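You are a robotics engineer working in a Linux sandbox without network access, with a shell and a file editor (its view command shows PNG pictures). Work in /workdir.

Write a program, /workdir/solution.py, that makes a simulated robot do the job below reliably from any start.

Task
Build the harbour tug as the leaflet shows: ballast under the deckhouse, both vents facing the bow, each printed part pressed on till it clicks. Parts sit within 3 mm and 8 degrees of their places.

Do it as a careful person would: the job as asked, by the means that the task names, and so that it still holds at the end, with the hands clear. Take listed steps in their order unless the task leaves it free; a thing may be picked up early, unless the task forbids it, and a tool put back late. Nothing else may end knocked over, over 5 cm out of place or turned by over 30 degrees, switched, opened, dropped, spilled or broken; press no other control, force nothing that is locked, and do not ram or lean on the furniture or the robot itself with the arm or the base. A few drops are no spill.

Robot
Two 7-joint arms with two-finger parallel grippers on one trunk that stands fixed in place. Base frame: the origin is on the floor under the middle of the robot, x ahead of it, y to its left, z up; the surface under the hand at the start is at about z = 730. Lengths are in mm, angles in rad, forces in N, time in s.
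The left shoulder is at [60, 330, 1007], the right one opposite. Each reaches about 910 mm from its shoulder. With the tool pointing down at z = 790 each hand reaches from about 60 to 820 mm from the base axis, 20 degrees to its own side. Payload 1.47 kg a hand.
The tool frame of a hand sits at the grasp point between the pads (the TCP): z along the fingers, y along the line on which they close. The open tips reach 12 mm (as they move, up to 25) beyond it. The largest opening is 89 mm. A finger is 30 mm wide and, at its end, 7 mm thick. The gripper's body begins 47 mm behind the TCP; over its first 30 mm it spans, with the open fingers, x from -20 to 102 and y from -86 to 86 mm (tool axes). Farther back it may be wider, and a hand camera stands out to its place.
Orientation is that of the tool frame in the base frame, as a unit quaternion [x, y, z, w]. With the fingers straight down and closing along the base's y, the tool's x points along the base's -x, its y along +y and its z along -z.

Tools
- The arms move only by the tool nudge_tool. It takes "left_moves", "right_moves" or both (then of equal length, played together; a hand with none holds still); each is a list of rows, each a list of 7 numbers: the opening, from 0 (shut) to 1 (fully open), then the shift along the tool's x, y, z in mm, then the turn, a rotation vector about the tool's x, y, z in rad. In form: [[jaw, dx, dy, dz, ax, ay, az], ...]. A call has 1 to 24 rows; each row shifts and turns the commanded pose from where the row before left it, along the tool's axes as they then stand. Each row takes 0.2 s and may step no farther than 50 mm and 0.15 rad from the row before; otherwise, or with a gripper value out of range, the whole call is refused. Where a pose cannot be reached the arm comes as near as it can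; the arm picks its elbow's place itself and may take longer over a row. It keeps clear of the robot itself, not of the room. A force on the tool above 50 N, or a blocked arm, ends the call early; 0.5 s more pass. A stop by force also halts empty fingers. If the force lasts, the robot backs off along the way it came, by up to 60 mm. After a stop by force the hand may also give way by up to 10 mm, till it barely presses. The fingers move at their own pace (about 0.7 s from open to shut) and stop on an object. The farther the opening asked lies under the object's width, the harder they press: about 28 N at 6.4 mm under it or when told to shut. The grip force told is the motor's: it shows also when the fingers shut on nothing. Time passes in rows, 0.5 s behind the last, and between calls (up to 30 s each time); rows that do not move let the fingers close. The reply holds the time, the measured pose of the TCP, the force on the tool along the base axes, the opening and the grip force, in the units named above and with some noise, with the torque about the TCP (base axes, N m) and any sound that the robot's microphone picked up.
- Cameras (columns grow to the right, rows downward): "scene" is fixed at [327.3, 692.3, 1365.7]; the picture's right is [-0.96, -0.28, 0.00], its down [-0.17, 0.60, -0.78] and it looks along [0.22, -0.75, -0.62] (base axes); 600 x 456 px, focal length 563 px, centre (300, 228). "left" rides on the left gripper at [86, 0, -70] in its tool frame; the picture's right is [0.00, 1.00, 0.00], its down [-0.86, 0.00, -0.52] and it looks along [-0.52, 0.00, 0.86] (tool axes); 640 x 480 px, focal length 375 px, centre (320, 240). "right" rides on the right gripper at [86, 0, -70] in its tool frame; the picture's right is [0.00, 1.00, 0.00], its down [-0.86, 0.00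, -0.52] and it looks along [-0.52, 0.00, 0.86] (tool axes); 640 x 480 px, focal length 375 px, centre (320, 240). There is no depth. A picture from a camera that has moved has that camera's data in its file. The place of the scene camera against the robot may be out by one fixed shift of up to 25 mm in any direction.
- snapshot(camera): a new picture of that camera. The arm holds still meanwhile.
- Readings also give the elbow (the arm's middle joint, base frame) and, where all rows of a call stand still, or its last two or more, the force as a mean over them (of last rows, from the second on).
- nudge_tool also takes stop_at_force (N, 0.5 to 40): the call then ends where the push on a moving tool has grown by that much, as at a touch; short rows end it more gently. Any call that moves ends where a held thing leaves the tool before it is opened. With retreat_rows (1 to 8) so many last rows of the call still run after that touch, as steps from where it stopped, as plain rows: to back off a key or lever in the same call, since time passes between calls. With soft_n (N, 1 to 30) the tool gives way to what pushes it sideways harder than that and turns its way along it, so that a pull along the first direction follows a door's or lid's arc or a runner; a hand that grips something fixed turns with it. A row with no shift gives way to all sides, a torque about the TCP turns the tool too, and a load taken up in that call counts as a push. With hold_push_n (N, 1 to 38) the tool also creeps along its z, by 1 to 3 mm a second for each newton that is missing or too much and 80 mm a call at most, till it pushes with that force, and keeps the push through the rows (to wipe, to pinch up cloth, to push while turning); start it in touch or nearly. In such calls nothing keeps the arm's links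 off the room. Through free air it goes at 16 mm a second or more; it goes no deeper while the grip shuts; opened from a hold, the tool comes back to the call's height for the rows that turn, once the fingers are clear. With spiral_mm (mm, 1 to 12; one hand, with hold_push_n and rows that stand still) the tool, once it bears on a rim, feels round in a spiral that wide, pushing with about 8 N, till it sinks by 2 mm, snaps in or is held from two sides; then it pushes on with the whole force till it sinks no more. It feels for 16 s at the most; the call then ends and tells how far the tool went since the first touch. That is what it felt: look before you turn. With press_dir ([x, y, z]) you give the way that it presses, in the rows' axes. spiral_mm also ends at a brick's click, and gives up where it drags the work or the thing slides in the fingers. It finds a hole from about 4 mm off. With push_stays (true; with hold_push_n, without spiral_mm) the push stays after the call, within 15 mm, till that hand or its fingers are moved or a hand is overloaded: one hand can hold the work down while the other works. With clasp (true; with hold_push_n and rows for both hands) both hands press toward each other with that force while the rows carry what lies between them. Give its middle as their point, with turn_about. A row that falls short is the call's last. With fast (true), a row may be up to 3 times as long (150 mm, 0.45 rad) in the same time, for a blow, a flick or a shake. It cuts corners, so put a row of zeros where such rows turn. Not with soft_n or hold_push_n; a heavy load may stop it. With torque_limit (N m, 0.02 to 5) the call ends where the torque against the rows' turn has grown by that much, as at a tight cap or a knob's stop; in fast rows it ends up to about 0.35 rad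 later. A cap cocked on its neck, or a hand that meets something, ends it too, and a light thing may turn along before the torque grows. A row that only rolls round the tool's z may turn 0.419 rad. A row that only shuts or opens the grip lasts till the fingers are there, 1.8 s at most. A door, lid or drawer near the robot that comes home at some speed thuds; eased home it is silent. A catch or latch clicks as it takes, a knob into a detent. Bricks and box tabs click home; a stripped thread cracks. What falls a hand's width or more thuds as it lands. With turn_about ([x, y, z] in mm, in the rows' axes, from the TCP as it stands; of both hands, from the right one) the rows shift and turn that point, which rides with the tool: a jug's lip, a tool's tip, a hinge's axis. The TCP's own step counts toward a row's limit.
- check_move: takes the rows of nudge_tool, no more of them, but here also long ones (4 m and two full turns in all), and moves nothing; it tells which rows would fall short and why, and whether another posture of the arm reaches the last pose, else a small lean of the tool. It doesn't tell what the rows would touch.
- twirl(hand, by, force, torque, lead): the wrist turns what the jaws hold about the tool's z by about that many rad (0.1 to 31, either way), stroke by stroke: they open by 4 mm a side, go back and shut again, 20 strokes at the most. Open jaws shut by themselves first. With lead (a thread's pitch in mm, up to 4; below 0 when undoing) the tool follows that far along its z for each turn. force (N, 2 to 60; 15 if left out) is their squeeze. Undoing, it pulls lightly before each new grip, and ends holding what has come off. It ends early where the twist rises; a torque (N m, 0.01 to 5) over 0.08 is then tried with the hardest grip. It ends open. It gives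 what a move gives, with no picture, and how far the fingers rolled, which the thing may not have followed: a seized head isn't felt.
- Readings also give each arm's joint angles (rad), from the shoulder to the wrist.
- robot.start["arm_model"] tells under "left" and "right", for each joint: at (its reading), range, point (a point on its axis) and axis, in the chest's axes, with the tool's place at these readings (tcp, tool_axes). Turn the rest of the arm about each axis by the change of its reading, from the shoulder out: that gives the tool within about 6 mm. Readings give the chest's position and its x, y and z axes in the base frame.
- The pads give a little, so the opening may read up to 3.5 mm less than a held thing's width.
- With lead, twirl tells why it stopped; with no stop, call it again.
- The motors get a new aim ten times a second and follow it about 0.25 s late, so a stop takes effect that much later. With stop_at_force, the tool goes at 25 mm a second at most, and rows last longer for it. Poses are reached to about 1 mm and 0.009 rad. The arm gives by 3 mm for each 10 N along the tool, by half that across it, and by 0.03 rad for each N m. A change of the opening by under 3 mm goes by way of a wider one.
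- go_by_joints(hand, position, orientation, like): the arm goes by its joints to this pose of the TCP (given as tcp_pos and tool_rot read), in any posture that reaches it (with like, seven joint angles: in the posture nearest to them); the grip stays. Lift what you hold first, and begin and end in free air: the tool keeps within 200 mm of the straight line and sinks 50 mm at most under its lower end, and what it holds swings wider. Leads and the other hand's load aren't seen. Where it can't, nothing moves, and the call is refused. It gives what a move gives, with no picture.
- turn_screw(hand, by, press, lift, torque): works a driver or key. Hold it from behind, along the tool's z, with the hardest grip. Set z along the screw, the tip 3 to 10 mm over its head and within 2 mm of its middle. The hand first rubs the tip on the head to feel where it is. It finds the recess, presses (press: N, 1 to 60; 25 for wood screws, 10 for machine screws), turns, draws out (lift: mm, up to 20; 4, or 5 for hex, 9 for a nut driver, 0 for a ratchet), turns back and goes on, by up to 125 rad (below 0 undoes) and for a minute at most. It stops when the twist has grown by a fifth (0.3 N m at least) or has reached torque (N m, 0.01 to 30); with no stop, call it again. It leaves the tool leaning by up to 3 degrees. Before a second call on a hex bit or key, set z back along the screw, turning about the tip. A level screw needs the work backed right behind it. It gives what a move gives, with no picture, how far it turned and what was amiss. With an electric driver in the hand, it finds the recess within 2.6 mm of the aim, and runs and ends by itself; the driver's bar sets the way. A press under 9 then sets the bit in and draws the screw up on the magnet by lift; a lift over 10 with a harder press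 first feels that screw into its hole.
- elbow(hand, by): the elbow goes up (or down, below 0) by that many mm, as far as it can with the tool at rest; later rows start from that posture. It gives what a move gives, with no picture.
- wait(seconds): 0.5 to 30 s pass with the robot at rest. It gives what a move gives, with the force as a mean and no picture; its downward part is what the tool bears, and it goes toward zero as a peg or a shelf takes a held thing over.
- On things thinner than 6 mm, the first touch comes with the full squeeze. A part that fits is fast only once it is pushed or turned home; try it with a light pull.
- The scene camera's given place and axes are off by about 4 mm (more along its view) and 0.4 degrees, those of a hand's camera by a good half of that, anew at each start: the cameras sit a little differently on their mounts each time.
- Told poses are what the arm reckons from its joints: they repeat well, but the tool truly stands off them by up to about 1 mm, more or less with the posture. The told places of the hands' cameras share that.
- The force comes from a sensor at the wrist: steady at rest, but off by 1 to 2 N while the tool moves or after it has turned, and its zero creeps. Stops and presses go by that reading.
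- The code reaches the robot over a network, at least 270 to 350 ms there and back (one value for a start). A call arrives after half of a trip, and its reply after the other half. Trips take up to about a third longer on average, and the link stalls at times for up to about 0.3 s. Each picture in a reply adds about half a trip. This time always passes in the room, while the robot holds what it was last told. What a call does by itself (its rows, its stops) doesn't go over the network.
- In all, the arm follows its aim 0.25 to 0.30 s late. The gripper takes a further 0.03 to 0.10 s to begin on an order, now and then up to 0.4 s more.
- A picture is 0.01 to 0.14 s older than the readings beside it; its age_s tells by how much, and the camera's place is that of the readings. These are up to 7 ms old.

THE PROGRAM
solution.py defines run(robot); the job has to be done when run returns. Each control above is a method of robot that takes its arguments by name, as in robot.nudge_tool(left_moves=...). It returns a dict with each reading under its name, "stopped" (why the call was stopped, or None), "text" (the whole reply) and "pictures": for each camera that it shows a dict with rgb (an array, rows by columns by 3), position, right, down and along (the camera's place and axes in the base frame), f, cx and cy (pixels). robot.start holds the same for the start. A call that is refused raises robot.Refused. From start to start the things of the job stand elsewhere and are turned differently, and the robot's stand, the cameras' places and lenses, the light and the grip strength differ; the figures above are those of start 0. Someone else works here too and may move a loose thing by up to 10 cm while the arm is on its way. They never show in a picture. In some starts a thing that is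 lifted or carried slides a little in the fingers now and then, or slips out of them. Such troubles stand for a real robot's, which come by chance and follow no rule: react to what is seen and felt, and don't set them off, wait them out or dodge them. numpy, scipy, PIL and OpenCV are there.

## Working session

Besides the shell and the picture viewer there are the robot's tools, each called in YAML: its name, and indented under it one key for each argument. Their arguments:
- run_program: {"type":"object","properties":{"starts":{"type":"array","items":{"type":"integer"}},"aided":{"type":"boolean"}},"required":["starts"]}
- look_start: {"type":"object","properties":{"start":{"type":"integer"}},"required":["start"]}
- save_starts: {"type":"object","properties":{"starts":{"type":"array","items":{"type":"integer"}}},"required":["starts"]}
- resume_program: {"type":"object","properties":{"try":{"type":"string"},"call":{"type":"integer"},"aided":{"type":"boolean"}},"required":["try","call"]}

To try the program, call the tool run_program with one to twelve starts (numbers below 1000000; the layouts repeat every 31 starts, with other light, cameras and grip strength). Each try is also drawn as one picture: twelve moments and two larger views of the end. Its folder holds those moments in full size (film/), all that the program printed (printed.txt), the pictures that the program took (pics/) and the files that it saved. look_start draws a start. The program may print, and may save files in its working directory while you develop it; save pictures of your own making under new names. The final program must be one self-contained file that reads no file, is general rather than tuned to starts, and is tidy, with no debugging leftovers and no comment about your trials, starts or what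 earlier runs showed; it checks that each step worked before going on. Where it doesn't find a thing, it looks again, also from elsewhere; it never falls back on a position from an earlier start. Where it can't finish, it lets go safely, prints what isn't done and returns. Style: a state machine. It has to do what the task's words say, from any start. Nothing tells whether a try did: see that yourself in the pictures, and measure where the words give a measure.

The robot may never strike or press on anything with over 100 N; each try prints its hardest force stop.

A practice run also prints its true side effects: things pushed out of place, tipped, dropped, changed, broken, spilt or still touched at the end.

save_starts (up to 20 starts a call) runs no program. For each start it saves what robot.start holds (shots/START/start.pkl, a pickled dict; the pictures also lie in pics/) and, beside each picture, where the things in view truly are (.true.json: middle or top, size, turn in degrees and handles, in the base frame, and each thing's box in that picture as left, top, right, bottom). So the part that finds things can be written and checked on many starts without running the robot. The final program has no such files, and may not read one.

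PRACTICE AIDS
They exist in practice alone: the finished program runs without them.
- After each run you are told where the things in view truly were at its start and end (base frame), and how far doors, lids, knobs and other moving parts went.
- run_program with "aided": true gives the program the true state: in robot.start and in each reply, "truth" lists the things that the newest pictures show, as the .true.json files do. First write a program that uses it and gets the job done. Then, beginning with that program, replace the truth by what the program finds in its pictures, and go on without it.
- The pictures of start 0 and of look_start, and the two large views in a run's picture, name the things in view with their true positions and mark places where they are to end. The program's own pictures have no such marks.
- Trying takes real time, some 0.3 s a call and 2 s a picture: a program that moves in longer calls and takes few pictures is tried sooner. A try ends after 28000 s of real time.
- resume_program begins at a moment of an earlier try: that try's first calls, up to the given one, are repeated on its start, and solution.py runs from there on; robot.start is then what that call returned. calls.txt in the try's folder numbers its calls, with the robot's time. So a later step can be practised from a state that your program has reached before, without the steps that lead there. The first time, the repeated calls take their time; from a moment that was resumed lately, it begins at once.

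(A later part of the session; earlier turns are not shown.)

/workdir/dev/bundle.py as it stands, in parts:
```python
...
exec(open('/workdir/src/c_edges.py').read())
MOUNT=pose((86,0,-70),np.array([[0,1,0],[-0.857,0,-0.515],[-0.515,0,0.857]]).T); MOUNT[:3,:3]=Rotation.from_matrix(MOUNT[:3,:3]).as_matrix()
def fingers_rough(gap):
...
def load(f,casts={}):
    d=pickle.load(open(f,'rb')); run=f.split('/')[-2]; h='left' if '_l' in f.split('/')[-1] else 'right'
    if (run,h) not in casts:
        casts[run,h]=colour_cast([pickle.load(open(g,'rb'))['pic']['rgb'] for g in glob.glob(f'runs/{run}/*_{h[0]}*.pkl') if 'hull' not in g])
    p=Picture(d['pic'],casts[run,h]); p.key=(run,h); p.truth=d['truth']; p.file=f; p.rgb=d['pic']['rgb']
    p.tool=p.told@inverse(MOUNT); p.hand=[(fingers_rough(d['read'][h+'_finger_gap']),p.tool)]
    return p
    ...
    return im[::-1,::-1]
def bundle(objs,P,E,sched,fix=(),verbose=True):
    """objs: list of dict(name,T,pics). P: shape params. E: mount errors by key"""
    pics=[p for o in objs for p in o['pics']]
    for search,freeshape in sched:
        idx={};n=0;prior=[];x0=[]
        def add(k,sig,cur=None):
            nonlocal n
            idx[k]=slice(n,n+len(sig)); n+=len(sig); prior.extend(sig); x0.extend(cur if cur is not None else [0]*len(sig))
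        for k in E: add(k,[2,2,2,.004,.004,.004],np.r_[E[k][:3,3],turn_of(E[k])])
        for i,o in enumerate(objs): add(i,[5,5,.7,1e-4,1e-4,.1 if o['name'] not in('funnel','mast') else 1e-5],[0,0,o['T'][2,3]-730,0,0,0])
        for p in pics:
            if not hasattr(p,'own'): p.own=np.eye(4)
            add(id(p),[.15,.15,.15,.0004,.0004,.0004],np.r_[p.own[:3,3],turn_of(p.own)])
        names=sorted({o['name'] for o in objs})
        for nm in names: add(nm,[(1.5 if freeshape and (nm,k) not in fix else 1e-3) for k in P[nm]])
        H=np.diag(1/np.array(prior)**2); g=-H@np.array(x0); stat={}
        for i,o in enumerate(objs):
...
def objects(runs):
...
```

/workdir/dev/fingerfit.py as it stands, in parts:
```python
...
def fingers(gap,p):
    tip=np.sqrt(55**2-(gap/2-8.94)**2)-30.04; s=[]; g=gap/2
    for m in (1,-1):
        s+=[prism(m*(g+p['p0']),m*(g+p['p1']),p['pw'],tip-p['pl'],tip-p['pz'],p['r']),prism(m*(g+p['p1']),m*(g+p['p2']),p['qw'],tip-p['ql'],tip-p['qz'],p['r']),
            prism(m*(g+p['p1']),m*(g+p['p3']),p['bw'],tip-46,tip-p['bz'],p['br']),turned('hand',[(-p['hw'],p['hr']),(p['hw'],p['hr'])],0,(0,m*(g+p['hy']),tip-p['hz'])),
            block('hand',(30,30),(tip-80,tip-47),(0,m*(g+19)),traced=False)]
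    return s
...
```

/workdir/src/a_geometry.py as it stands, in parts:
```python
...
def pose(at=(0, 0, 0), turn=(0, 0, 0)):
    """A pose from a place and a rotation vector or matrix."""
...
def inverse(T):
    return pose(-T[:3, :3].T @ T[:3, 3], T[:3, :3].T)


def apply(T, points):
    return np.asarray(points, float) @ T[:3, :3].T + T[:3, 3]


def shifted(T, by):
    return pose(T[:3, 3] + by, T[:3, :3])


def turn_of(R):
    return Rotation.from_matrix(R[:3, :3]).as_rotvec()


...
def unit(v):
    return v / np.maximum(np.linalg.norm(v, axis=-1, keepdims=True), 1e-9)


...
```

View /workdir/dev/m.png

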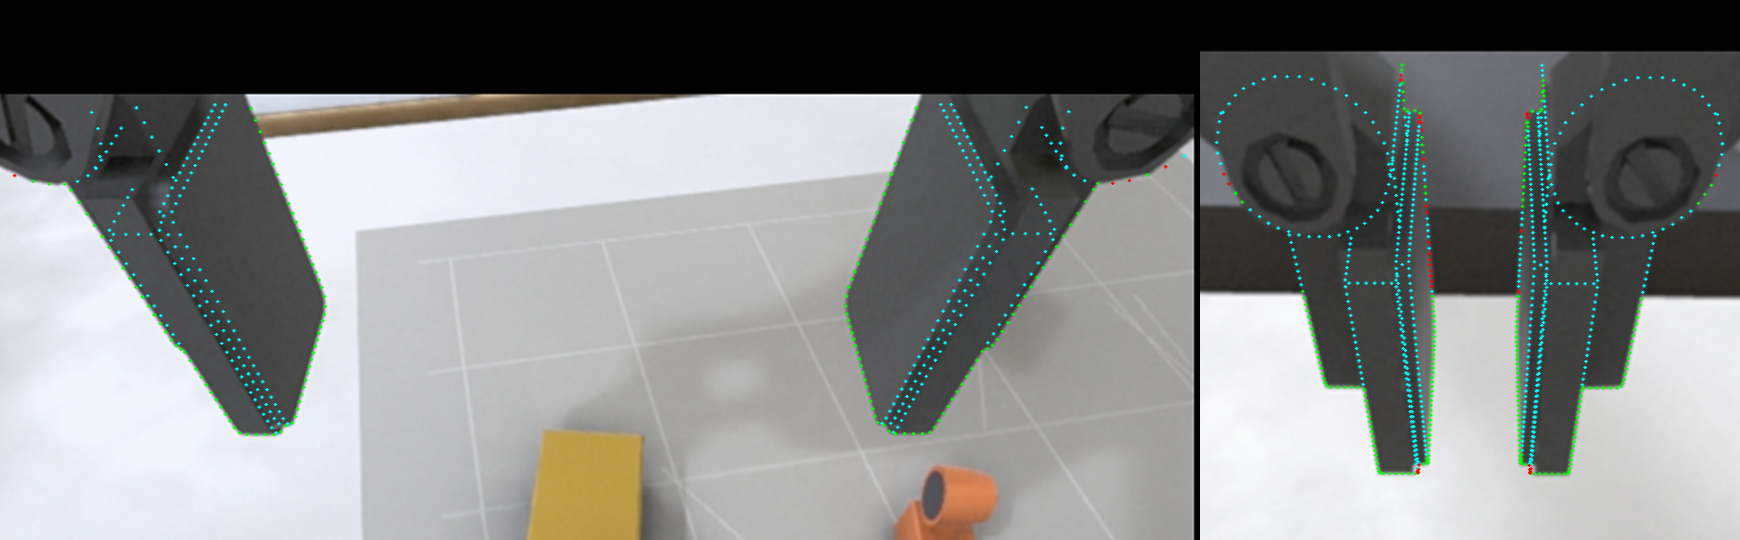

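```bash
cd /workdir; sed -i 's/MOUNT=pose((86,0,-70),np.array(\[\[0,1,0\],\[-0.857,0,-0.515\],\[-0.515,0,0.857\]\]).T)/MOUNT=pose((85.7,0,-70.5),np.array([[0,1,0],[-0.8557,0,-0.5174],[-0.5174,0,0.8557]]).T)/' dev/bundle.py; python3 dev/fingerfit.py | tail -12; python3 - <<'E'
s=open('dev/bundle.py').read()
s=s.replace("def bundle(objs,P,E,sched,fix=(),verbose=True):","def bundle(objs,P,E,sched,fix=(),verbose=True,E0=None,es=2.):")
s=s.replace("for k in E: add(k,[2,2,2,.004,.004,.004],np.r_[E[k][:3,3],turn_of(E[k])])","for k in E: D=E[k] if E0 is None else inverse(E0[k])@E[k]; add(k,[es]*3+[.002*es]*3,np.r_[D[:3,3],turn_of(D)])")
open('dev/bundle.py','w').write(s)
E
cat > dev/b2.py <<'E'
from bundle import *
objs=objects(['005','006']); P={k:dict(v) for k,v in P0.items()}; 
P['hull'].update(deck=40,pt=45,ft=47,rx=-126.5,bx=-95.5,wx=-61.5,ax=102.5,fx=20.5,sh=15,c=1)
P['deckhouse'].update(h=26,pt=33,fx=-41,fr=4,vx=-9,vw=5.5,wx=32,ww=24,wl=28,wt=31,c=1)
E0=pickle.load(open('dev/fingers.pkl','rb'))[1]; E={p.key:E0[p.key].copy() for o in objs for p in o['pics']}
fix={(n,'c') for n in P}
for es in (0.02,2):
    bundle(objs,P,E,[(8,0),(6,0),(5,0),(4,0),(4,1),(4,1),(3,1),(3,1),(3,1),(2,1),(2,1),(2,1),(1.5,1),(1.5,1),(1.5,1)],fix,E0=E0,es=es)
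    for o in objs: print(o['name'],o['pics'][-1].key[1],(o['T'][:3,3]-[*o['true']['centre'][:2],730]).round(2),np.std([p.own[:3,3] for p in o['pics']],0).round(2))
E
python3 dev/b2.py
```

```text
 [ 0.00000e+00  0.00000e+00  0.00000e+00  1.00000e+00]]
p0=0.12 p1=1.43 p2=6.85 p3=13.80 pw=14.94 qw=15.86 bw=7.84 pz=0.79 qz=0.77 bz=9.46 pl=36.54 ql=36.00 r=2.37 br=3.07 hy=11.31 hz=50.41 hr=10.22 hw=14.47
[0.14865142 0.62820085] [0.10065857 0.18568497]
[-2.361e-01  1.905e-01  1.156e-01  4.000e-04 -1.000e-04  0.000e+00] [1.0817e+00 1.1575e+00 2.2159e+00 7.0000e-04 1.0000e-03 2.0000e-03]
(0, 'left') [-1.14 -0.86  2.76] [-0.0008 -0.0009 -0.0025]
(0, 'right') [-2.43  0.71 -1.26] [ 0.0004 -0.0015  0.    ]
(22, 'left') [-1.03  1.75  0.14] [-0.001  -0.0003  0.0014]
(22, 'right') [-0.95  1.93  2.3 ] [ 0.0002 -0.001  -0.0008]
('006_start0', 'left') [-1.3  -0.88  2.67] [-0.001   0.0002 -0.0026]
('005_start22', 'left') [-1.02  1.74  0.15] [-0.0007 -0.0007  0.0011]
('005_start22', 'right') [ 0.33  0.3  -1.73] [-0.0005 -0.0003 -0.0015]
('006_start0', 'right') [-2.43  0.71 -1.31] [ 0.0005 -0.0014 -0.    ]
hull rms 0.25 fit 0.34 deck=42.3 pt=47.3 ft=49.0 c=1.0 rx=-126.7 rw=8.3 rl=19.7 bx=-95.8 bw=7.2 bl=23.9 wx=-61.7 ww=14.0 wl=26.0 ax=102.5 aw=9.8 al=16.0 fx=20.4 fl=84.4 fw=39.6 il=50.9 iw=25.1 sl=324.7 sw=120.4 sh=16.1 sx=0.8
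deckhouse rms 0.14 fit 0.73 l=109.8 w=51.9 h=25.6 pt=33.5 c=1.0 fx=-40.9 fy=14.0 fr=4.0 vx=-9.0 vy=15.9 vw=5.6 wx=32.0 ww=24.0 wl=28.0 ins=1.1 wt=31.6
winch rms 0.21 fit 0.52 w=23.6 l=37.4 h=9.0 z=18.4 R=9.8 yo=15.2 yi=12.0 r=6.8
windlass rms 0.21 fit 0.40 w=18.3 l=26.6 h=9.0 z=15.7 R=7.2 yo=10.3 yi=7.2 r=4.5
raft rms 0.17 fit 0.63 w=15.2 l=29.4 h=9.3 z=15.8 R=7.9 y0=16.4 y1=19.0 r1=4.8 by=9.0 bw=2.3
funnel rms 0.21 fit 0.57 r=8.7 R=9.0 z0=23.4 z1=27.6 z2=31.9 h=40.2
vent rms 0.22 fit 0.54 w=12.4 h=11.5 r=4.4 z=21.6 x0=-4.0 r0=5.2 x1=6.4 r1=6.5 rm=5.2 x2=1.0 r2=5.7
wheelhouse rms 0.25 fit 0.26 w=36.2 l=39.6 h=24.3 pw=22.6 pl=27.4 pt=29.7 c=1.2 z0=10.9 z1=20.3 ww=8.3 wx=11.3 wl=9.6 wy=12.4
mast rms 0.25 fit 0.29 R=7.7 h=13.5 h2=15.1 r=1.8 t=52.7 z=27.0 dz=9.2 lr=4.1 lh=5.6 lt=2.6
block rms 0.21 fit 0.57 l=49.8 w=23.9 h=17.0 c=1.0
bollard rms 0.19 fit 0.58 w=13.7 l=33.4 h=9.1 y=10.0 r=3.9 R=5.1 zc=23.4 t=25.3 bz=16.9 bw=4.5 bl=31.6
roof rms 0.19 fit 0.60 w=41.3 l=45.2 h=8.5 r=3.0 pt=17.1 c=1.0 px=-0.0
('005_start22', 'left') [-1.01  1.69  0.13] [-0.0007 -0.0007  0.0011]
('005_start22', 'right') [ 0.12  0.36 -1.71] [-0.0005 -0.0004 -0.0014]
('006_start0', 'left') [-1.3  -0.88  2.67] [-0.001   0.0002 -0.0026]
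('006_start0', 'right') [-2.42  0.71 -1.31] [ 0.0005 -0.0014 -0.    ]
hull right [-0.33  0.53 -0.15] [0.45 0.46 0.22]
deckhouse left [ 0.12 -0.06  1.1 ] [0.11 0.1  0.09]
winch left [0.73 0.14 0.96] [0.13 0.05 0.03]
windlass right [-0.37 -0.45 -2.15] [0.27 0.27 0.01]
raft left [ 0.58 -1.12  0.47] [0.08 0.14 0.04]
funnel right [-0.32 -0.04 -3.33] [0.1  0.15 0.01]
vent left [ 0.28 -0.17  0.96] [0.06 0.05 0.01]
wheelhouse right [-0.07 -0.14 -1.58] [0.17 0.26 0.03]
mast right [-0.73 -0.39 -0.29] [0.2  0.17 0.01]
block left [0.2  0.45 1.67] [0.17 0.19 0.06]
bollard left [ 0.17 -0.33  0.72] [0.22 0.17 0.02]
roof right [-0.19 -0.47  1.02] [0.04 0.05 0.05]
hull rms 0.23 fit 0.41 deck=41.3 pt=46.3 ft=48.2 c=1.0 rx=-126.5 rw=8.2 rl=19.8 bx=-95.6 bw=7.1 bl=24.0 wx=-61.7 ww=14.1 wl=26.0 ax=102.4 aw=10.0 al=16.1 fx=20.3 fl=84.2 fw=39.4 il=50.9 iw=25.1 sl=322.8 sw=118.9 sh=16.5 sx=0.4
deckhouse rms 0.13 fit 0.73 l=110.3 w=52.1 h=25.6 pt=33.5 c=1.0 fx=-41.1 fy=14.1 fr=4.0 vx=-9.0 vy=16.0 vw=5.7 wx=32.1 ww=24.1 wl=28.1 ins=1.1 wt=31.6
winch rms 0.19 fit 0.60 w=23.7 l=37.6 h=9.2 z=18.6 R=9.9 yo=15.1 yi=12.0 r=6.9
windlass rms 0.18 fit 0.63 w=17.8 l=25.8 h=9.0 z=15.6 R=7.0 yo=10.1 yi=7.0 r=4.4
raft rms 0.17 fit 0.63 w=15.3 l=29.6 h=9.2 z=15.6 R=7.9 y0=16.5 y1=19.1 r1=4.8 by=9.0 bw=2.3
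funnel rms 0.17 fit 0.66 r=8.4 R=8.7 z0=23.0 z1=27.1 z2=31.2 h=39.4
vent rms 0.21 fit 0.55 w=12.5 h=11.5 r=4.5 z=21.7 x0=-4.0 r0=5.2 x1=6.5 r1=6.5 rm=5.2 x2=1.0 r2=5.7
wheelhouse rms 0.19 fit 0.62 w=35.9 l=40.0 h=23.4 pw=22.0 pl=26.2 pt=28.8 c=1.2 z0=11.0 z1=20.2 ww=8.0 wx=11.1 wl=9.1 wy=12.1
mast rms 0.18 fit 0.65 R=7.5 h=16.0 h2=17.6 r=1.8 t=54.3 z=29.3 dz=9.1 lr=3.9 lh=5.6 lt=2.6
block rms 0.21 fit 0.57 l=50.0 w=24.0 h=17.0 c=1.0
bollard rms 0.18 fit 0.59 w=13.7 l=33.6 h=9.1 y=10.0 r=3.9 R=5.1 zc=23.4 t=25.3 bz=17.0 bw=4.5 bl=31.7
roof rms 0.19 fit 0.61 w=41.4 l=45.3 h=8.6 r=3.0 pt=17.1 c=1.0 px=-0.0
('005_start22', 'left') [-0.9   0.95  0.2 ] [-0.0019 -0.0013  0.0021]
('005_start22', 'right') [-1.11  2.41  0.67] [ 0.0029 -0.0002  0.0007]
('006_start0', 'left') [-1.42 -1.4   2.61] [-0.0018  0.0012 -0.0019]
('006_start0', 'right') [-2.49 -0.24 -1.13] [-0.0022 -0.0004  0.0005]
hull right [-0.8   0.55  0.72] [0.29 0.13 0.05]
deckhouse left [ 0.13 -0.07  0.1 ] [0.11 0.11 0.09]
winch left [ 0.76  0.13 -0.08] [0.16 0.05 0.04]
windlass right [-0.87  0.39 -0.02] [0.12 0.09 0.02]
raft left [ 0.59 -1.13 -0.42] [0.08 0.14 0.04]
funnel right [-0.45  0.12 -0.47] [0.11 0.08 0.01]
vent left [ 0.29 -0.17 -0.04] [0.06 0.05 0.01]
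wheelhouse right [-0.77  0.6   0.11] [0.07 0.04 0.02]
mast right [-1.19  0.75 -0.41] [0.08 0.07 0.01]
block left [0.2  0.45 0.65] [0.17 0.19 0.06]
bollard left [ 0.15 -0.3   0.03] [0.23 0.15 0.02]
roof right [-0.18 -0.48  0.07] [0.03 0.05 0.05]
```

```bash
cd /workdir; cat > src/e_kinematics.py <<'E'
# ----------------------------------------------------------------------------
# Arm kinematics
# ----------------------------------------------------------------------------

class Kinematics:
    """Forward and inverse kinematics of one arm, for many poses at once."""

    EASE = np.array([1.0, 1.0, 0.1, 1.0, 0.7, 1.0, 1.0])     # keeps the elbow up
    LIMITS = np.array([(-2.6, 2.6), (-1.5, 1.8), (-1.5, 1.5), (0.6, 2.85), (-2.2, 2.2), (-1.3, 2.6), (-2.85, 2.85)])

    def __init__(self, start, side):
        model = start["arm_model"][side]
        chest = pose(start["chest position"], np.array(start["chest axes"]).T)
        self.rest = np.array(model["at"])
        self.points = apply(chest, model["point"])
        self.axes = unit(np.array(model["axis"]) @ chest[:3, :3].T)
        self.tool = chest @ pose(model["tcp"], np.array(model["tool_axes"]).T)
        self.shoulder = self.points[0]

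    def forward(self, joints):
        """Tool poses, and the joints' points and axes."""
        count = len(joints)
        R, t = np.tile(np.eye(3), (count, 1, 1)), np.zeros((count, 3))
        points, axes = [], []
        for point, axis, turn in zip(self.points, self.axes, (joints - self.rest).T):
            points.append(R @ point + t)
            axes.append(R @ axis)
            R = R @ Rotation.from_rotvec(turn[:, None] * axis).as_matrix()
            t = points[-1] - R @ point
        T = np.tile(np.eye(4), (count, 1, 1))
        T[:, :3, :3], T[:, :3, 3] = R, t
        return T @ self.tool, np.stack(points, 1), np.stack(axes, 1)

    def solve(self, goals, guess=None):
        """Joint angles for the tool poses, and whether each is reached well inside the limits."""
        goals = np.asarray(goals)
        if guess is None:
            joints = np.tile([0.0, 0.4, 0.0, 1.7, 0.0, 1.1, 0.0], (len(goals), 1))
            away = goals[:, :3, 3] - self.shoulder
            joints[:, 0] = np.arctan2(away[:, 1], away[:, 0]) * self.axes[0, 2]
            T, _, axes = self.forward(joints)
            have, want = T[:, :3, 1], goals[:, :3, 1]
            joints[:, 6] = np.arctan2(np.sum(np.cross(have, want) * axes[:, 6], 1), np.sum(have * want, 1))
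        else:
            joints = np.array(np.broadcast_to(guess, (len(goals), 7)))
        for _ in range(25):
            T, points, axes = self.forward(joints)
            turn = Rotation.from_matrix(goals[:, :3, :3] @ T[:, :3, :3].transpose(0, 2, 1)).as_rotvec()
            miss = np.c_[(goals[:, :3, 3] - T[:, :3, 3]) / 300, turn]
            if np.abs(miss).max() < 1e-3:
                break
            J = np.concatenate([np.cross(axes, T[:, None, :3, 3] - points) / 300, axes], 2)
            eased = J * self.EASE[:, None]
            step = (eased @ np.linalg.solve(J.transpose(0, 2, 1) @ eased + 3e-4 * np.eye(6), miss[..., None]))[..., 0]
            joints += step * np.minimum(1, 0.4 / (np.abs(step).max(1, keepdims=True) + 1e-9))
            joints[:, :6] = np.clip(joints[:, :6], *self.LIMITS[:6].T)
        if guess is None:
            joints[:, 6] = (joints[:, 6] + np.pi) % (2 * np.pi) - np.pi
        return joints, (np.abs(miss).max(1) < 3e-3) & (np.abs(joints[:, 6]) < self.LIMITS[6, 1])


E
cat > dev/x1.py <<'E'
def down(yaw,at,tilt=0.): return pose(at,pose(turn=(0,0,yaw))[:3,:3]@np.diag([-1.,1,-1])@pose(turn=(0,tilt,0))[:3,:3])
def run(robot):
    K={h:Kinematics(robot.start,h) for h in('left','right')}
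    def T(r,h): return pose(r[h+'_tcp_pos'],Rotation.from_quat(r[h+'_tool_rot']).as_matrix())
    def go(h,G):
        q,ok=K[h].solve([G])
        try: r=robot.go_by_joints(hand=h,position=G[:3,3].tolist(),orientation=Rotation.from_matrix(G[:3,:3]).as_quat().tolist(),like=q[0].tolist())
        except robot.Refused as e: print('refused',e); return
        print('go',h,ok,r['time'],r['stopped'],(np.array(r[h+'_joint angles'])-q[0]).round(2),q[0].round(2),(T(r,h)[:3,3]-G[:3,3]).round(1),turn_of(inverse(G)@T(r,h)).round(3)); return r
    r=go('right',down(-2.6,(230,-600,1000))); print([l for l in r['text'].split('\n') if ':' not in l[:24]])
    r=go('left',down(3,(400,300,900)))
    r=go('left',down(5,(700,0,900)))
    r=go('left',down(0.5,(400,400,900)))
    r=go('left',down(3,(620,400,800)))
    def n(rows,**kw):
        nonlocal r
        A=T(r,'left'); r=robot.nudge_tool(left_moves=rows,**kw); D=inverse(A)@T(r,'left')
        print(np.sum(rows,0)[1:].round(3).tolist(),kw,'->',D[:3,3].round(1),turn_of(D).round(3),r['left_tcp_pos'][2],r['left_wrist_force'],r['left_finger_gap'],r['time'],r['stopped'])
    z=[0.,0,0,0,0,0,0]
    for _ in range(2): n([z])
    for d in (.3,.3,.3,-.3,-.3,-.6): n([[0,d,0,0,0,0,0]])
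    for d in (.3,.3,-.5): n([[0,0,d,0,0,0,0]])
    for d in (.005,.005,-.01): n([[0,0,0,0,d,0,0]])
    n([[0,0,0,30,0,0,0]]); n([z]); n([z,z,z])
    n([[0,0,0,2,0,0,0]]*15,stop_at_force=3); print(r['text'])
    n([z,z,z]); n([[0,0,0,1,0,0,0]]); n([[0,0,0,1,0,0,0]]);n([[0,0,0,-5,0,0,0]])
    n([[0,0,0,1,0,0,0]]*10,stop_at_force=3);n([z,z,z])
    n([z]*5,hold_push_n=15); n([z,z,z])
    n([[0,0,0,-30,0,0,0]])
E
cat > dev/mk.sh <<'E'
#!/bin/bash
# mk.sh parts... > solution.py
cd /workdir; cat "$@" > solution.py
E
chmod +x dev/mk.sh; dev/mk.sh src/a_geometry.py src/e_kinematics.py dev/x1.py
```

```text
(no output)
```

run_program:
  starts: [0]
  aided: true

```text
start 0: the program ran to its end; ended at 52 s after 32 calls; force stops 0; side effects: none; picture: runs/007_start0/film.png
truly, at the start (base frame, mm): tug hull middle [618.0, 7.0, 757.0], turned -91.0 degrees; ballast block middle [404.0, 119.0, 739.0], turned -113.0 degrees; deckhouse middle [458.0, 22.0, 747.0], turned 160.0 degrees; towing winch middle [523.0, 310.0, 744.0], turned -49.0 degrees; towing bollard middle [531.0, 206.0, 743.0], turned -114.0 degrees; life raft middle [707.0, 256.0, 742.0], turned 150.0 degrees; anchor windlass middle [452.0, -268.0, 741.0], turned 0.0 degrees; tug funnel middle [727.0, -208.0, 750.0], turned -152.0 degrees; tug funnel middle [706.0, -431.0, 750.0], turned 106.0 degrees; cowl vent middle [680.0, 202.0, 744.0], turned 139.0 degrees; cowl vent middle [764.0, 77.0, 744.0], turned 67.0 degrees; wheelhouse middle [743.0, -46.0, 744.0], turned 58.0 degrees; wheelhouse roof middle [508.0, -227.0, 739.0], turned -92.0 degrees; lamp mast middle [468.0, -157.0, 757.0], turned -13.0 degrees
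truly, at the end (base frame, mm): tug hull middle [618.0, 7.0, 757.0], turned -91.0 degrees; ballast block middle [404.0, 119.0, 739.0], turned -113.0 degrees; deckhouse middle [458.0, 22.0, 747.0], turned 160.0 degrees; towing winch middle [523.0, 310.0, 744.0], turned -49.0 degrees; towing bollard middle [531.0, 206.0, 743.0], turned -114.0 degrees; life raft middle [707.0, 256.0, 742.0], turned 150.0 degrees; tug funnel middle [727.0, -208.0, 750.0], turned -152.0 degrees; cowl vent middle [680.0, 202.0, 744.0], turned 139.0 degrees; cowl vent middle [764.0, 77.0, 744.0], turned 67.0 degrees; wheelhouse middle [743.0, -46.0, 744.0], turned 58.0 degrees; wheelhouse roof middle [508.0, -227.0, 739.0], turned -92.0 degrees; lamp mast middle [468.0, -157.0, 757.0], turned -13.0 degrees; clouded film middle [575.0, 580.0, 740.0], turned 0.0 degrees; sealed resin bottle middle [940.0, 600.0, 822.0], turned -98.0 degrees
 {} -> [-0.9  0.3  0.7] [0. 0. 0.] 770.2 [0.3, 0.9, -0.1] 0.0 34.3 None
[0.0, 0.0, 0.0, 0.0, 0.0, 0.0] {} -> [-0.1  0.   0.1] [0. 0. 0.] 770.1 [0.5, 1.0, -0.1] 0.0 35.8 None
[0, 0, 30, 0, 0, 0] {'stop_at_force': 3} -> [ 0.6 -0.1 15.4] [-0.002  0.    -0.   ] 754.7 [-0.3, -0.2, 0.3] 0.0 38.7 stopped in row 10 (left hand): the force on the tool changed by as much as was asked; the commanded pose now lies on the row's line, as far along as the tool got
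time: 38.7
left_tcp_pos: [619.9, 399.8, 754.7]
left_tool_rot: [0.998, -0.071, 0.001, 0.001]
left_wrist_force: [-0.3, -0.2, 0.3]
left_wrist_torque: [0.02, -0.03, -0.01]
left_finger_gap: 0.0
left_finger_force: 22.7
left_joint angles: [-0.126, 0.609, 0.002, 1.845, 0.002, 0.686, -0.267]
left_elbow: [269.0, 356.0, 1217.0]
right_tcp_pos: [229.9, -599.5, 1000.1]
right_tool_rot: [0.963, 0.268, 0.0, -0.001]
right_wrist_force: [0.1, 0.0, -0.6]
right_wrist_torque: [0.0, 0.22, -0.16]
right_finger_gap: 88.8
right_finger_force: 0.1
right_joint angles: [-0.986, -0.541, -0.019, 2.443, -0.01, 1.241, -1.541]
right_elbow: [1.0, -242.0, 1285.0]
left joints allow a turn about the tool's z of: [3.316, -3.84]
chest position: [0.2, 0.1, 1006.9]
chest axes: [[1.0, 0.0, 0.0], [0.0, 1.0, 0.0], [0.0, 0.0, 1.0]]
stopped in row 10 (left hand): the force on the tool changed by as much as was asked; the commanded pose now lies on the row's line, as far along as the tool got
[0.0, 0.0, 0.0, 0.0, 0.0, 0.0] {} -> [-0.  -0.1 -0. ] [0. 0. 0.] 754.7 [-0.4, 0.0, 0.2] 0.0 40.2 None
[0, 0, 1, 0, 0, 0] {} -> [ 0.1 -0.   0.1] [ 0.002 -0.     0.   ] 754.6 [-0.9, 0.0, 2.2] 0.0 41.3 None
[0, 0, 1, 0, 0, 0] {} -> [0. 0. 0.] [0. 0. 0.] 754.6 [-1.9, -0.2, 4.7] 0.0 42.4 None
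[0, 0, -5, 0, 0, 0] {} -> [-0.6  0.2 -2.9] [-0.002 -0.002 -0.   ] 757.5 [-0.2, 0.0, 0.1] 0.0 43.5 None
[0, 0, 10, 0, 0, 0] {'stop_at_force': 3} -> [ 0.7 -0.2  2.5] [0.    0.002 0.   ] 755.0 [-0.2, -0.2, 0.4] 0.0 45.7 stopped in row 6 (left hand): the force on the tool changed by as much as was asked; the commanded pose now lies on the row's line, as far along as the tool got
[0.0, 0.0, 0.0, 0.0, 0.0, 0.0] {} -> [0. 0. 0.] [0. 0. 0.] 755.0 [0.0, -0.1, 0.3] 0.0 47.2 None
[0.0, 0.0, 0.0, 0.0, 0.0, 0.0] {'hold_push_n': 15} -> [ 0.1 -0.   0.1] [ 0.002 -0.     0.   ] 754.9 [-8.6, -0.9, 14.9] 0.0 49.1 None
[0.0, 0.0, 0.0, 0.0, 0.0, 0.0] {} -> [0. 0. 0.] [0. 0. 0.] 754.9 [-8.7, -1.1, 14.9] 0.0 50.6 None
[0, 0, -30, 0, 0, 0] {} -> [ -0.    0.2 -22. ] [0. 0. 0.] 776.9 [-0.1, 0.0, -0.1] 0.0 51.8 None
```

```bash
cd /workdir; head -22 $(ls -d runs/* | tail -1)/printed.txt
```

```text
go right [ True] 3.1 None [ 0.02 -0.   -0.02 -0.   -0.01  0.    0.01] [-1.01 -0.54 -0.    2.44 -0.    1.24 -1.55] [-0.6  0.4  0.1] [0.001 0.002 0.003]
[]
go left [ True] 7.2 None [ 0.01  0.   -0.01 -0.   -0.   -0.    0.  ] [ 0.09 -0.35 -0.    2.59 -0.    0.9  -0.05] [ 0.4  0.1 -0.2] [-0.002  0.002  0.   ]
refused it found no way there; nothing moved
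go left [ True] 11.7 None [ 0.04 -0.   -0.04 -0.   -0.01  0.    0.01] [-0.2  -0.33  0.    2.58 -0.    0.89 -2.84] [-0.1  0.3  0.4] [ 0.     0.    -0.001]
go left [ True] 15.7 None [-0.  0.  0. -0.  0.  0.  0.] [-0.12  0.52 -0.    1.84 -0.    0.78 -0.27] [ 0.7 -0.2  0.1] [0.    0.002 0.001]
[0.0, 0.0, 0.0, 0.0, 0.0, 0.0] {} -> [-0.3 -0.1 -0.1] [0. 0. 0.] 800.2 [0.4, 1.1, 0.1] 0.0 17.4 None
[0.0, 0.0, 0.0, 0.0, 0.0, 0.0] {} -> [0. 0. 0.] [0. 0. 0.] 800.2 [0.3, 1.0, 0.1] 0.0 18.5 None
[0.3, 0.0, 0.0, 0.0, 0.0, 0.0] {} -> [0. 0. 0.] [0. 0. 0.] 800.2 [0.5, 1.0, 0.0] 0.0 19.6 None
[0.3, 0.0, 0.0, 0.0, 0.0, 0.0] {} -> [0.  0.1 0. ] [0. 0. 0.] 800.2 [0.3, 0.9, -0.1] 0.0 20.7 None
[0.3, 0.0, 0.0, 0.0, 0.0, 0.0] {} -> [ 0.8 -0.4 -0.2] [-0.002  0.    -0.   ] 800.4 [0.2, 0.9, 0.0] 0.0 21.8 None
[-0.3, 0.0, 0.0, 0.0, 0.0, 0.0] {} -> [-1.1  0.5 -0.1] [ 0.002 -0.     0.   ] 800.5 [0.4, 0.9, 0.2] 0.0 23.0 None
[-0.3, 0.0, 0.0, 0.0, 0.0, 0.0] {} -> [0. 0. 0.] [0. 0. 0.] 800.5 [0.2, 0.9, 0.4] 0.0 24.3 None
[-0.6, 0.0, 0.0, 0.0, 0.0, 0.0] {} -> [0. 0. 0.] [0. 0. 0.] 800.5 [0.3, 0.8, 0.2] 0.0 25.4 None
[0.0, 0.3, 0.0, 0.0, 0.0, 0.0] {} -> [0. 0. 0.] [0. 0. 0.] 800.5 [0.3, 0.9, 0.2] 0.0 26.6 None
[0.0, 0.3, 0.0, 0.0, 0.0, 0.0] {} -> [-1.   0.6  0.2] [0. 0. 0.] 800.3 [0.5, 0.6, 0.1] 0.0 27.6 None
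[0.0, -0.5, 0.0, 0.0, 0.0, 0.0] {} -> [ 0.1 -0.1 -0.1] [0. 0. 0.] 800.4 [0.4, 0.8, 0.1] 0.0 28.8 None
[0.0, 0.0, 0.0, 0.005, 0.0, 0.0] {} -> [ 1.1 -0.5 -0.3] [ 0.008 -0.005  0.   ] 800.7 [0.5, 0.8, -0.2] 0.0 29.9 None
[0.0, 0.0, 0.0, 0.005, 0.0, 0.0] {} -> [-0.1  0.   0.2] [0. 0. 0.] 800.5 [0.5, 0.9, -0.1] 0.0 31.0 None
[0.0, 0.0, 0.0, -0.01, 0.0, 0.0] {} -> [-1.   0.3  0.1] [-0.008  0.005 -0.   ] 800.4 [0.4, 0.8, 0.0] 0.0 32.1 None
[0, 0, 30, 0, 0, 0] {} -> [ 1.  -0.5 29.5] [0. 0. 0.] 770.9 [0.3, 0.4, 0.1] 0.0 33.2 None
[0.0, 0.0, 0.0, 0.0, 0.0, 0.0] {} -> [-0.9  0.3  0.7] [0. 0. 0.] 770.2 [0.3, 0.9, -0.1] 0.0 34.3 None
```

```bash
cd /workdir; cat > dev/x2.py <<'E'
import pickle
def down(yaw,at,tilt=0.): return pose(at,pose(turn=(0,0,yaw))[:3,:3]@np.diag([-1.,1,-1])@pose(turn=(0,tilt,0))[:3,:3])
def run(robot):
    K={h:Kinematics(robot.start,h) for h in('left','right')}
    last=[robot.start]
    def go(h,G):
        q,ok=K[h].solve([G])
        if not ok[0]: print('no ik',h,G[:3,3].round()); return
        try: r=robot.go_by_joints(hand=h,position=G[:3,3].tolist(),orientation=Rotation.from_matrix(G[:3,:3]).as_quat().tolist(),like=q[0].tolist())
        except robot.Refused as e: print('refused',h,G[:3,3].round(),q.round(2),last[0][h+'_joint angles']); return
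        last[0]=r; return r
    def snap(h,name):
        r=robot.snapshot(camera=h)
        pickle.dump(dict(pic=r['pictures'][h],truth=r.get('truth'),read={k:v for k,v in last[0].items() if k!='pictures'}),open(f'{name}.pkl','wb'))
    def view(cam,yaw,tilt): G=down(yaw,(0,0,0),tilt); return shifted(G,np.array(cam)-G[:3,:3]@[85.7,0,-70.5])
    hull=robot.start['truth'][0]; c=np.array(hull['centre'])
    park=lambda m:down(np.pi+m*1.0,(230,m*600,1020))
    go('right',park(-1))
    for h,m,ys in (('left',1,(420,140)),('right',-1,(-340,-100))):
        for k,(x,y) in enumerate(((520,ys[0]),(740,ys[0]),(740,ys[1]),(520,ys[1]))):
            if go(h,view((x,y,1130),np.pi,0.5)): snap(h,f'survey_{h[0]}{k}')
        if np.hypot(c[0]-60,c[1]-m*330)<640:
            az=np.arctan2(c[1]-m*330,c[0]-60)
            for k,(dy,z,tilt) in enumerate(((-2.4,880,0),(-1.2,850,0),(0,900,0.4),(0,850,0),(1.2,880,0),(2.4,850,0))):
                if go(h,down(np.pi+az+dy,(c[0],c[1],z),tilt)): snap(h,f'hull_{h[0]}{k}')
        go(h,park(m))
E
dev/mk.sh src/a_geometry.py src/e_kinematics.py dev/x2.py
```

```text
(no output)
```

run_program:
  starts: [6,11,25]
  aided: true

```text
start 6: the program ran to its end; ended at 72 s after 43 calls; force stops 0; side effects: none; picture: runs/008_start6/film.png
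truly, at the start (base frame, mm): tug hull middle [463.0, 70.0, 757.0], turned -1.0 degrees; ballast block middle [568.0, 211.0, 739.0], turned 39.0 degrees; deckhouse middle [625.0, 331.0, 747.0], turned 59.0 degrees; towing winch middle [404.0, 203.0, 744.0], turned 2.0 degrees; towing bollard middle [768.0, 351.0, 743.0], turned 132.0 degrees; life raft middle [628.0, -129.0, 742.0], turned -69.0 degrees; anchor windlass middle [666.0, -58.0, 741.0], turned 140.0 degrees; tug funnel middle [465.0, -225.0, 750.0], turned -16.0 degrees; tug funnel middle [753.0, -74.0, 750.0], turned 151.0 degrees; cowl vent middle [724.0, 1.0, 744.0], turned 39.0 degrees; cowl vent middle [542.0, -426.0, 744.0], turned -77.0 degrees; wheelhouse middle [616.0, -215.0, 744.0], turned -86.0 degrees; wheelhouse roof middle [750.0, -150.0, 739.0], turned -59.0 degrees; lamp mast middle [477.0, -136.0, 757.0], turned 157.0 degrees; clouded film middle [575.0, 580.0, 740.0], turned 0.0 degrees
truly, at the end (base frame, mm): tug hull middle [463.0, 70.0, 757.0], turned -1.0 degrees; ballast block middle [568.0, 211.0, 739.0], turned 39.0 degrees; deckhouse middle [625.0, 331.0, 747.0], turned 59.0 degrees; towing winch middle [404.0, 203.0, 744.0], turned 2.0 degrees; towing bollard middle [768.0, 351.0, 743.0], turned 132.0 degrees; life raft middle [628.0, -129.0, 742.0], turned -69.0 degrees; anchor windlass middle [666.0, -58.0, 741.0], turned 140.0 degrees; tug funnel middle [465.0, -225.0, 750.0], turned -16.0 degrees; tug funnel middle [753.0, -74.0, 750.0], turned 151.0 degrees; cowl vent middle [724.0, 1.0, 744.0], turned 39.0 degrees; cowl vent middle [542.0, -426.0, 744.0], turned -77.0 degrees; wheelhouse middle [616.0, -215.0, 744.0], turned -86.0 degrees; wheelhouse roof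 middle [750.0, -150.0, 739.0], turned -59.0 degrees; lamp mast middle [477.0, -136.0, 757.0], turned 157.0 degrees; clouded film middle [575.0, 580.0, 740.0], turned 0.0 degrees

start 11: the program ran to its end; ended at 72 s after 43 calls; force stops 0; side effects: none; picture: runs/008_start11/film.png
truly, at the start (base frame, mm): tug hull middle [432.0, 53.0, 757.0], turned -83.0 degrees; ballast block middle [732.0, 330.0, 739.0], turned 120.0 degrees; deckhouse middle [546.0, 425.0, 747.0], turned -153.0 degrees; towing winch middle [555.0, 135.0, 744.0], turned -80.0 degrees; towing bollard middle [619.0, 190.0, 743.0], turned -40.0 degrees; life raft middle [621.0, -68.0, 742.0], turned 26.0 degrees; anchor windlass middle [770.0, -192.0, 741.0], turned 24.0 degrees; tug funnel middle [683.0, -67.0, 750.0], turned 79.0 degrees; tug funnel middle [465.0, -186.0, 750.0], turned -12.0 degrees; cowl vent middle [572.0, -145.0, 744.0], turned -138.0 degrees; cowl vent middle [595.0, -224.0, 744.0], turned 6.0 degrees; wheelhouse middle [672.0, -189.0, 744.0], turned 46.0 degrees; wheelhouse roof middle [882.0, -169.0, 739.0], turned -81.0 degrees; lamp mast middle [626.0, -292.0, 757.0], turned 24.0 degrees; corner post middle [536.0, -419.0, 766.0], turned 82.0 degrees; corner post middle [530.0, -481.0, 766.0], turned -96.0 degrees
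truly, at the end (base frame, mm): tug hull middle [432.0, 53.0, 757.0], turned -83.0 degrees; ballast block middle [732.0, 330.0, 739.0], turned 120.0 degrees; deckhouse middle [546.0, 425.0, 747.0], turned -153.0 degrees; towing winch middle [555.0, 135.0, 744.0], turned -80.0 degrees; towing bollard middle [619.0, 190.0, 743.0], turned -40.0 degrees; life raft middle [621.0, -68.0, 742.0], turned 26.0 degrees; anchor windlass middle [770.0, -192.0, 741.0], turned 24.0 degrees; tug funnel middle [683.0, -67.0, 750.0], turned 79.0 degrees; tug funnel middle [465.0, -186.0, 750.0], turned -12.0 degrees; cowl vent middle [572.0, -145.0, 744.0], turned -138.0 degrees; cowl vent middle [595.0, -224.0, 744.0], turned 6.0 degrees; wheelhouse middle [672.0, -189.0, 744.0], turned 46.0 degrees; wheelhouse roof middle [882.0, -169.0, 739.0], turned -81.0 degrees; lamp mast middle [626.0, -292.0, 757.0], turned 24.0 degrees; corner post middle [530.0, -605.0, 766.0], turned -82.0 degrees; corner post middle [536.0, -543.0, 766.0], turned 10.0 degrees

start 25: the program ran to its end; ended at 70 s after 43 calls; force stops 0; side effects: none; picture: runs/008_start25/film.png
truly, at the start (base frame, mm): tug hull middle [448.0, 107.0, 757.0], turned 132.0 degrees; ballast block middle [436.0, 332.0, 739.0], turned -45.0 degrees; deckhouse middle [600.0, 384.0, 747.0], turned -171.0 degrees; towing winch middle [729.0, 292.0, 744.0], turned -109.0 degrees; towing bollard middle [727.0, 500.0, 743.0], turned 94.0 degrees; life raft middle [638.0, 52.0, 742.0], turned 37.0 degrees; anchor windlass middle [736.0, 110.0, 741.0], turned -141.0 degrees; tug funnel middle [622.0, -97.0, 750.0], turned -31.0 degrees; tug funnel middle [334.0, -150.0, 750.0], turned -133.0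 degrees; cowl vent middle [719.0, 34.0, 744.0], turned 39.0 degrees; cowl vent middle [886.0, -111.0, 744.0], turned -24.0 degrees; wheelhouse middle [445.0, -94.0, 744.0], turned -87.0 degrees; wheelhouse roof middle [701.0, 215.0, 739.0], turned -144.0 degrees; lamp mast middle [615.0, -160.0, 757.0], turned -72.0 degrees; corner post middle [536.0, -369.0, 766.0], turned 82.0 degrees
truly, at the end (base frame, mm): tug hull middle [448.0, 107.0, 757.0], turned 132.0 degrees; ballast block middle [436.0, 332.0, 739.0], turned -45.0 degrees; deckhouse middle [600.0, 384.0, 747.0], turned -171.0 degrees; towing winch middle [729.0, 292.0, 744.0], turned -109.0 degrees; towing bollard middle [727.0, 500.0, 743.0], turned 94.0 degrees; life raft middle [638.0, 52.0, 742.0], turned 37.0 degrees; anchor windlass middle [736.0, 110.0, 741.0], turned -141.0 degrees; tug funnel middle [622.0, -97.0, 750.0], turned -31.0 degrees; tug funnel middle [334.0, -150.0, 750.0], turned -133.0 degrees; cowl vent middle [719.0, 34.0, 744.0], turned 39.0 degrees; wheelhouse middle [445.0, -94.0, 744.0], turned -87.0 degrees; wheelhouse roof middle [701.0, 215.0, 739.0], turned -144.0 degrees; lamp mast middle [615.0, -160.0, 757.0], turned -72.0 degrees; corner post middle [530.0, -555.0, 766.0], turned -82.0 degrees; corner post middle [536.0, -493.0, 766.0], turned 10.0 degrees; corner post middle [530.0, -431.0, 766.0], turned -96.0 degrees
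```

```bash
cd /workdir; python3 - <<'E'
import pickle,glob,cv2,numpy as np
ims=[pickle.load(open(f,'rb'))['pic']['rgb'][:,:,::-1] for f in sorted(glob.glob('runs/*start25/survey*.pkl'))+sorted(glob.glob('runs/*start6/survey_r0.pkl'))]
while len(ims)%3: ims.append(ims[0]*0)
cv2.imwrite('dev/m.png',np.vstack([np.hstack(ims[i:i+3]) for i in range(0,len(ims),3)]))
E
```

```text
(no output)
```

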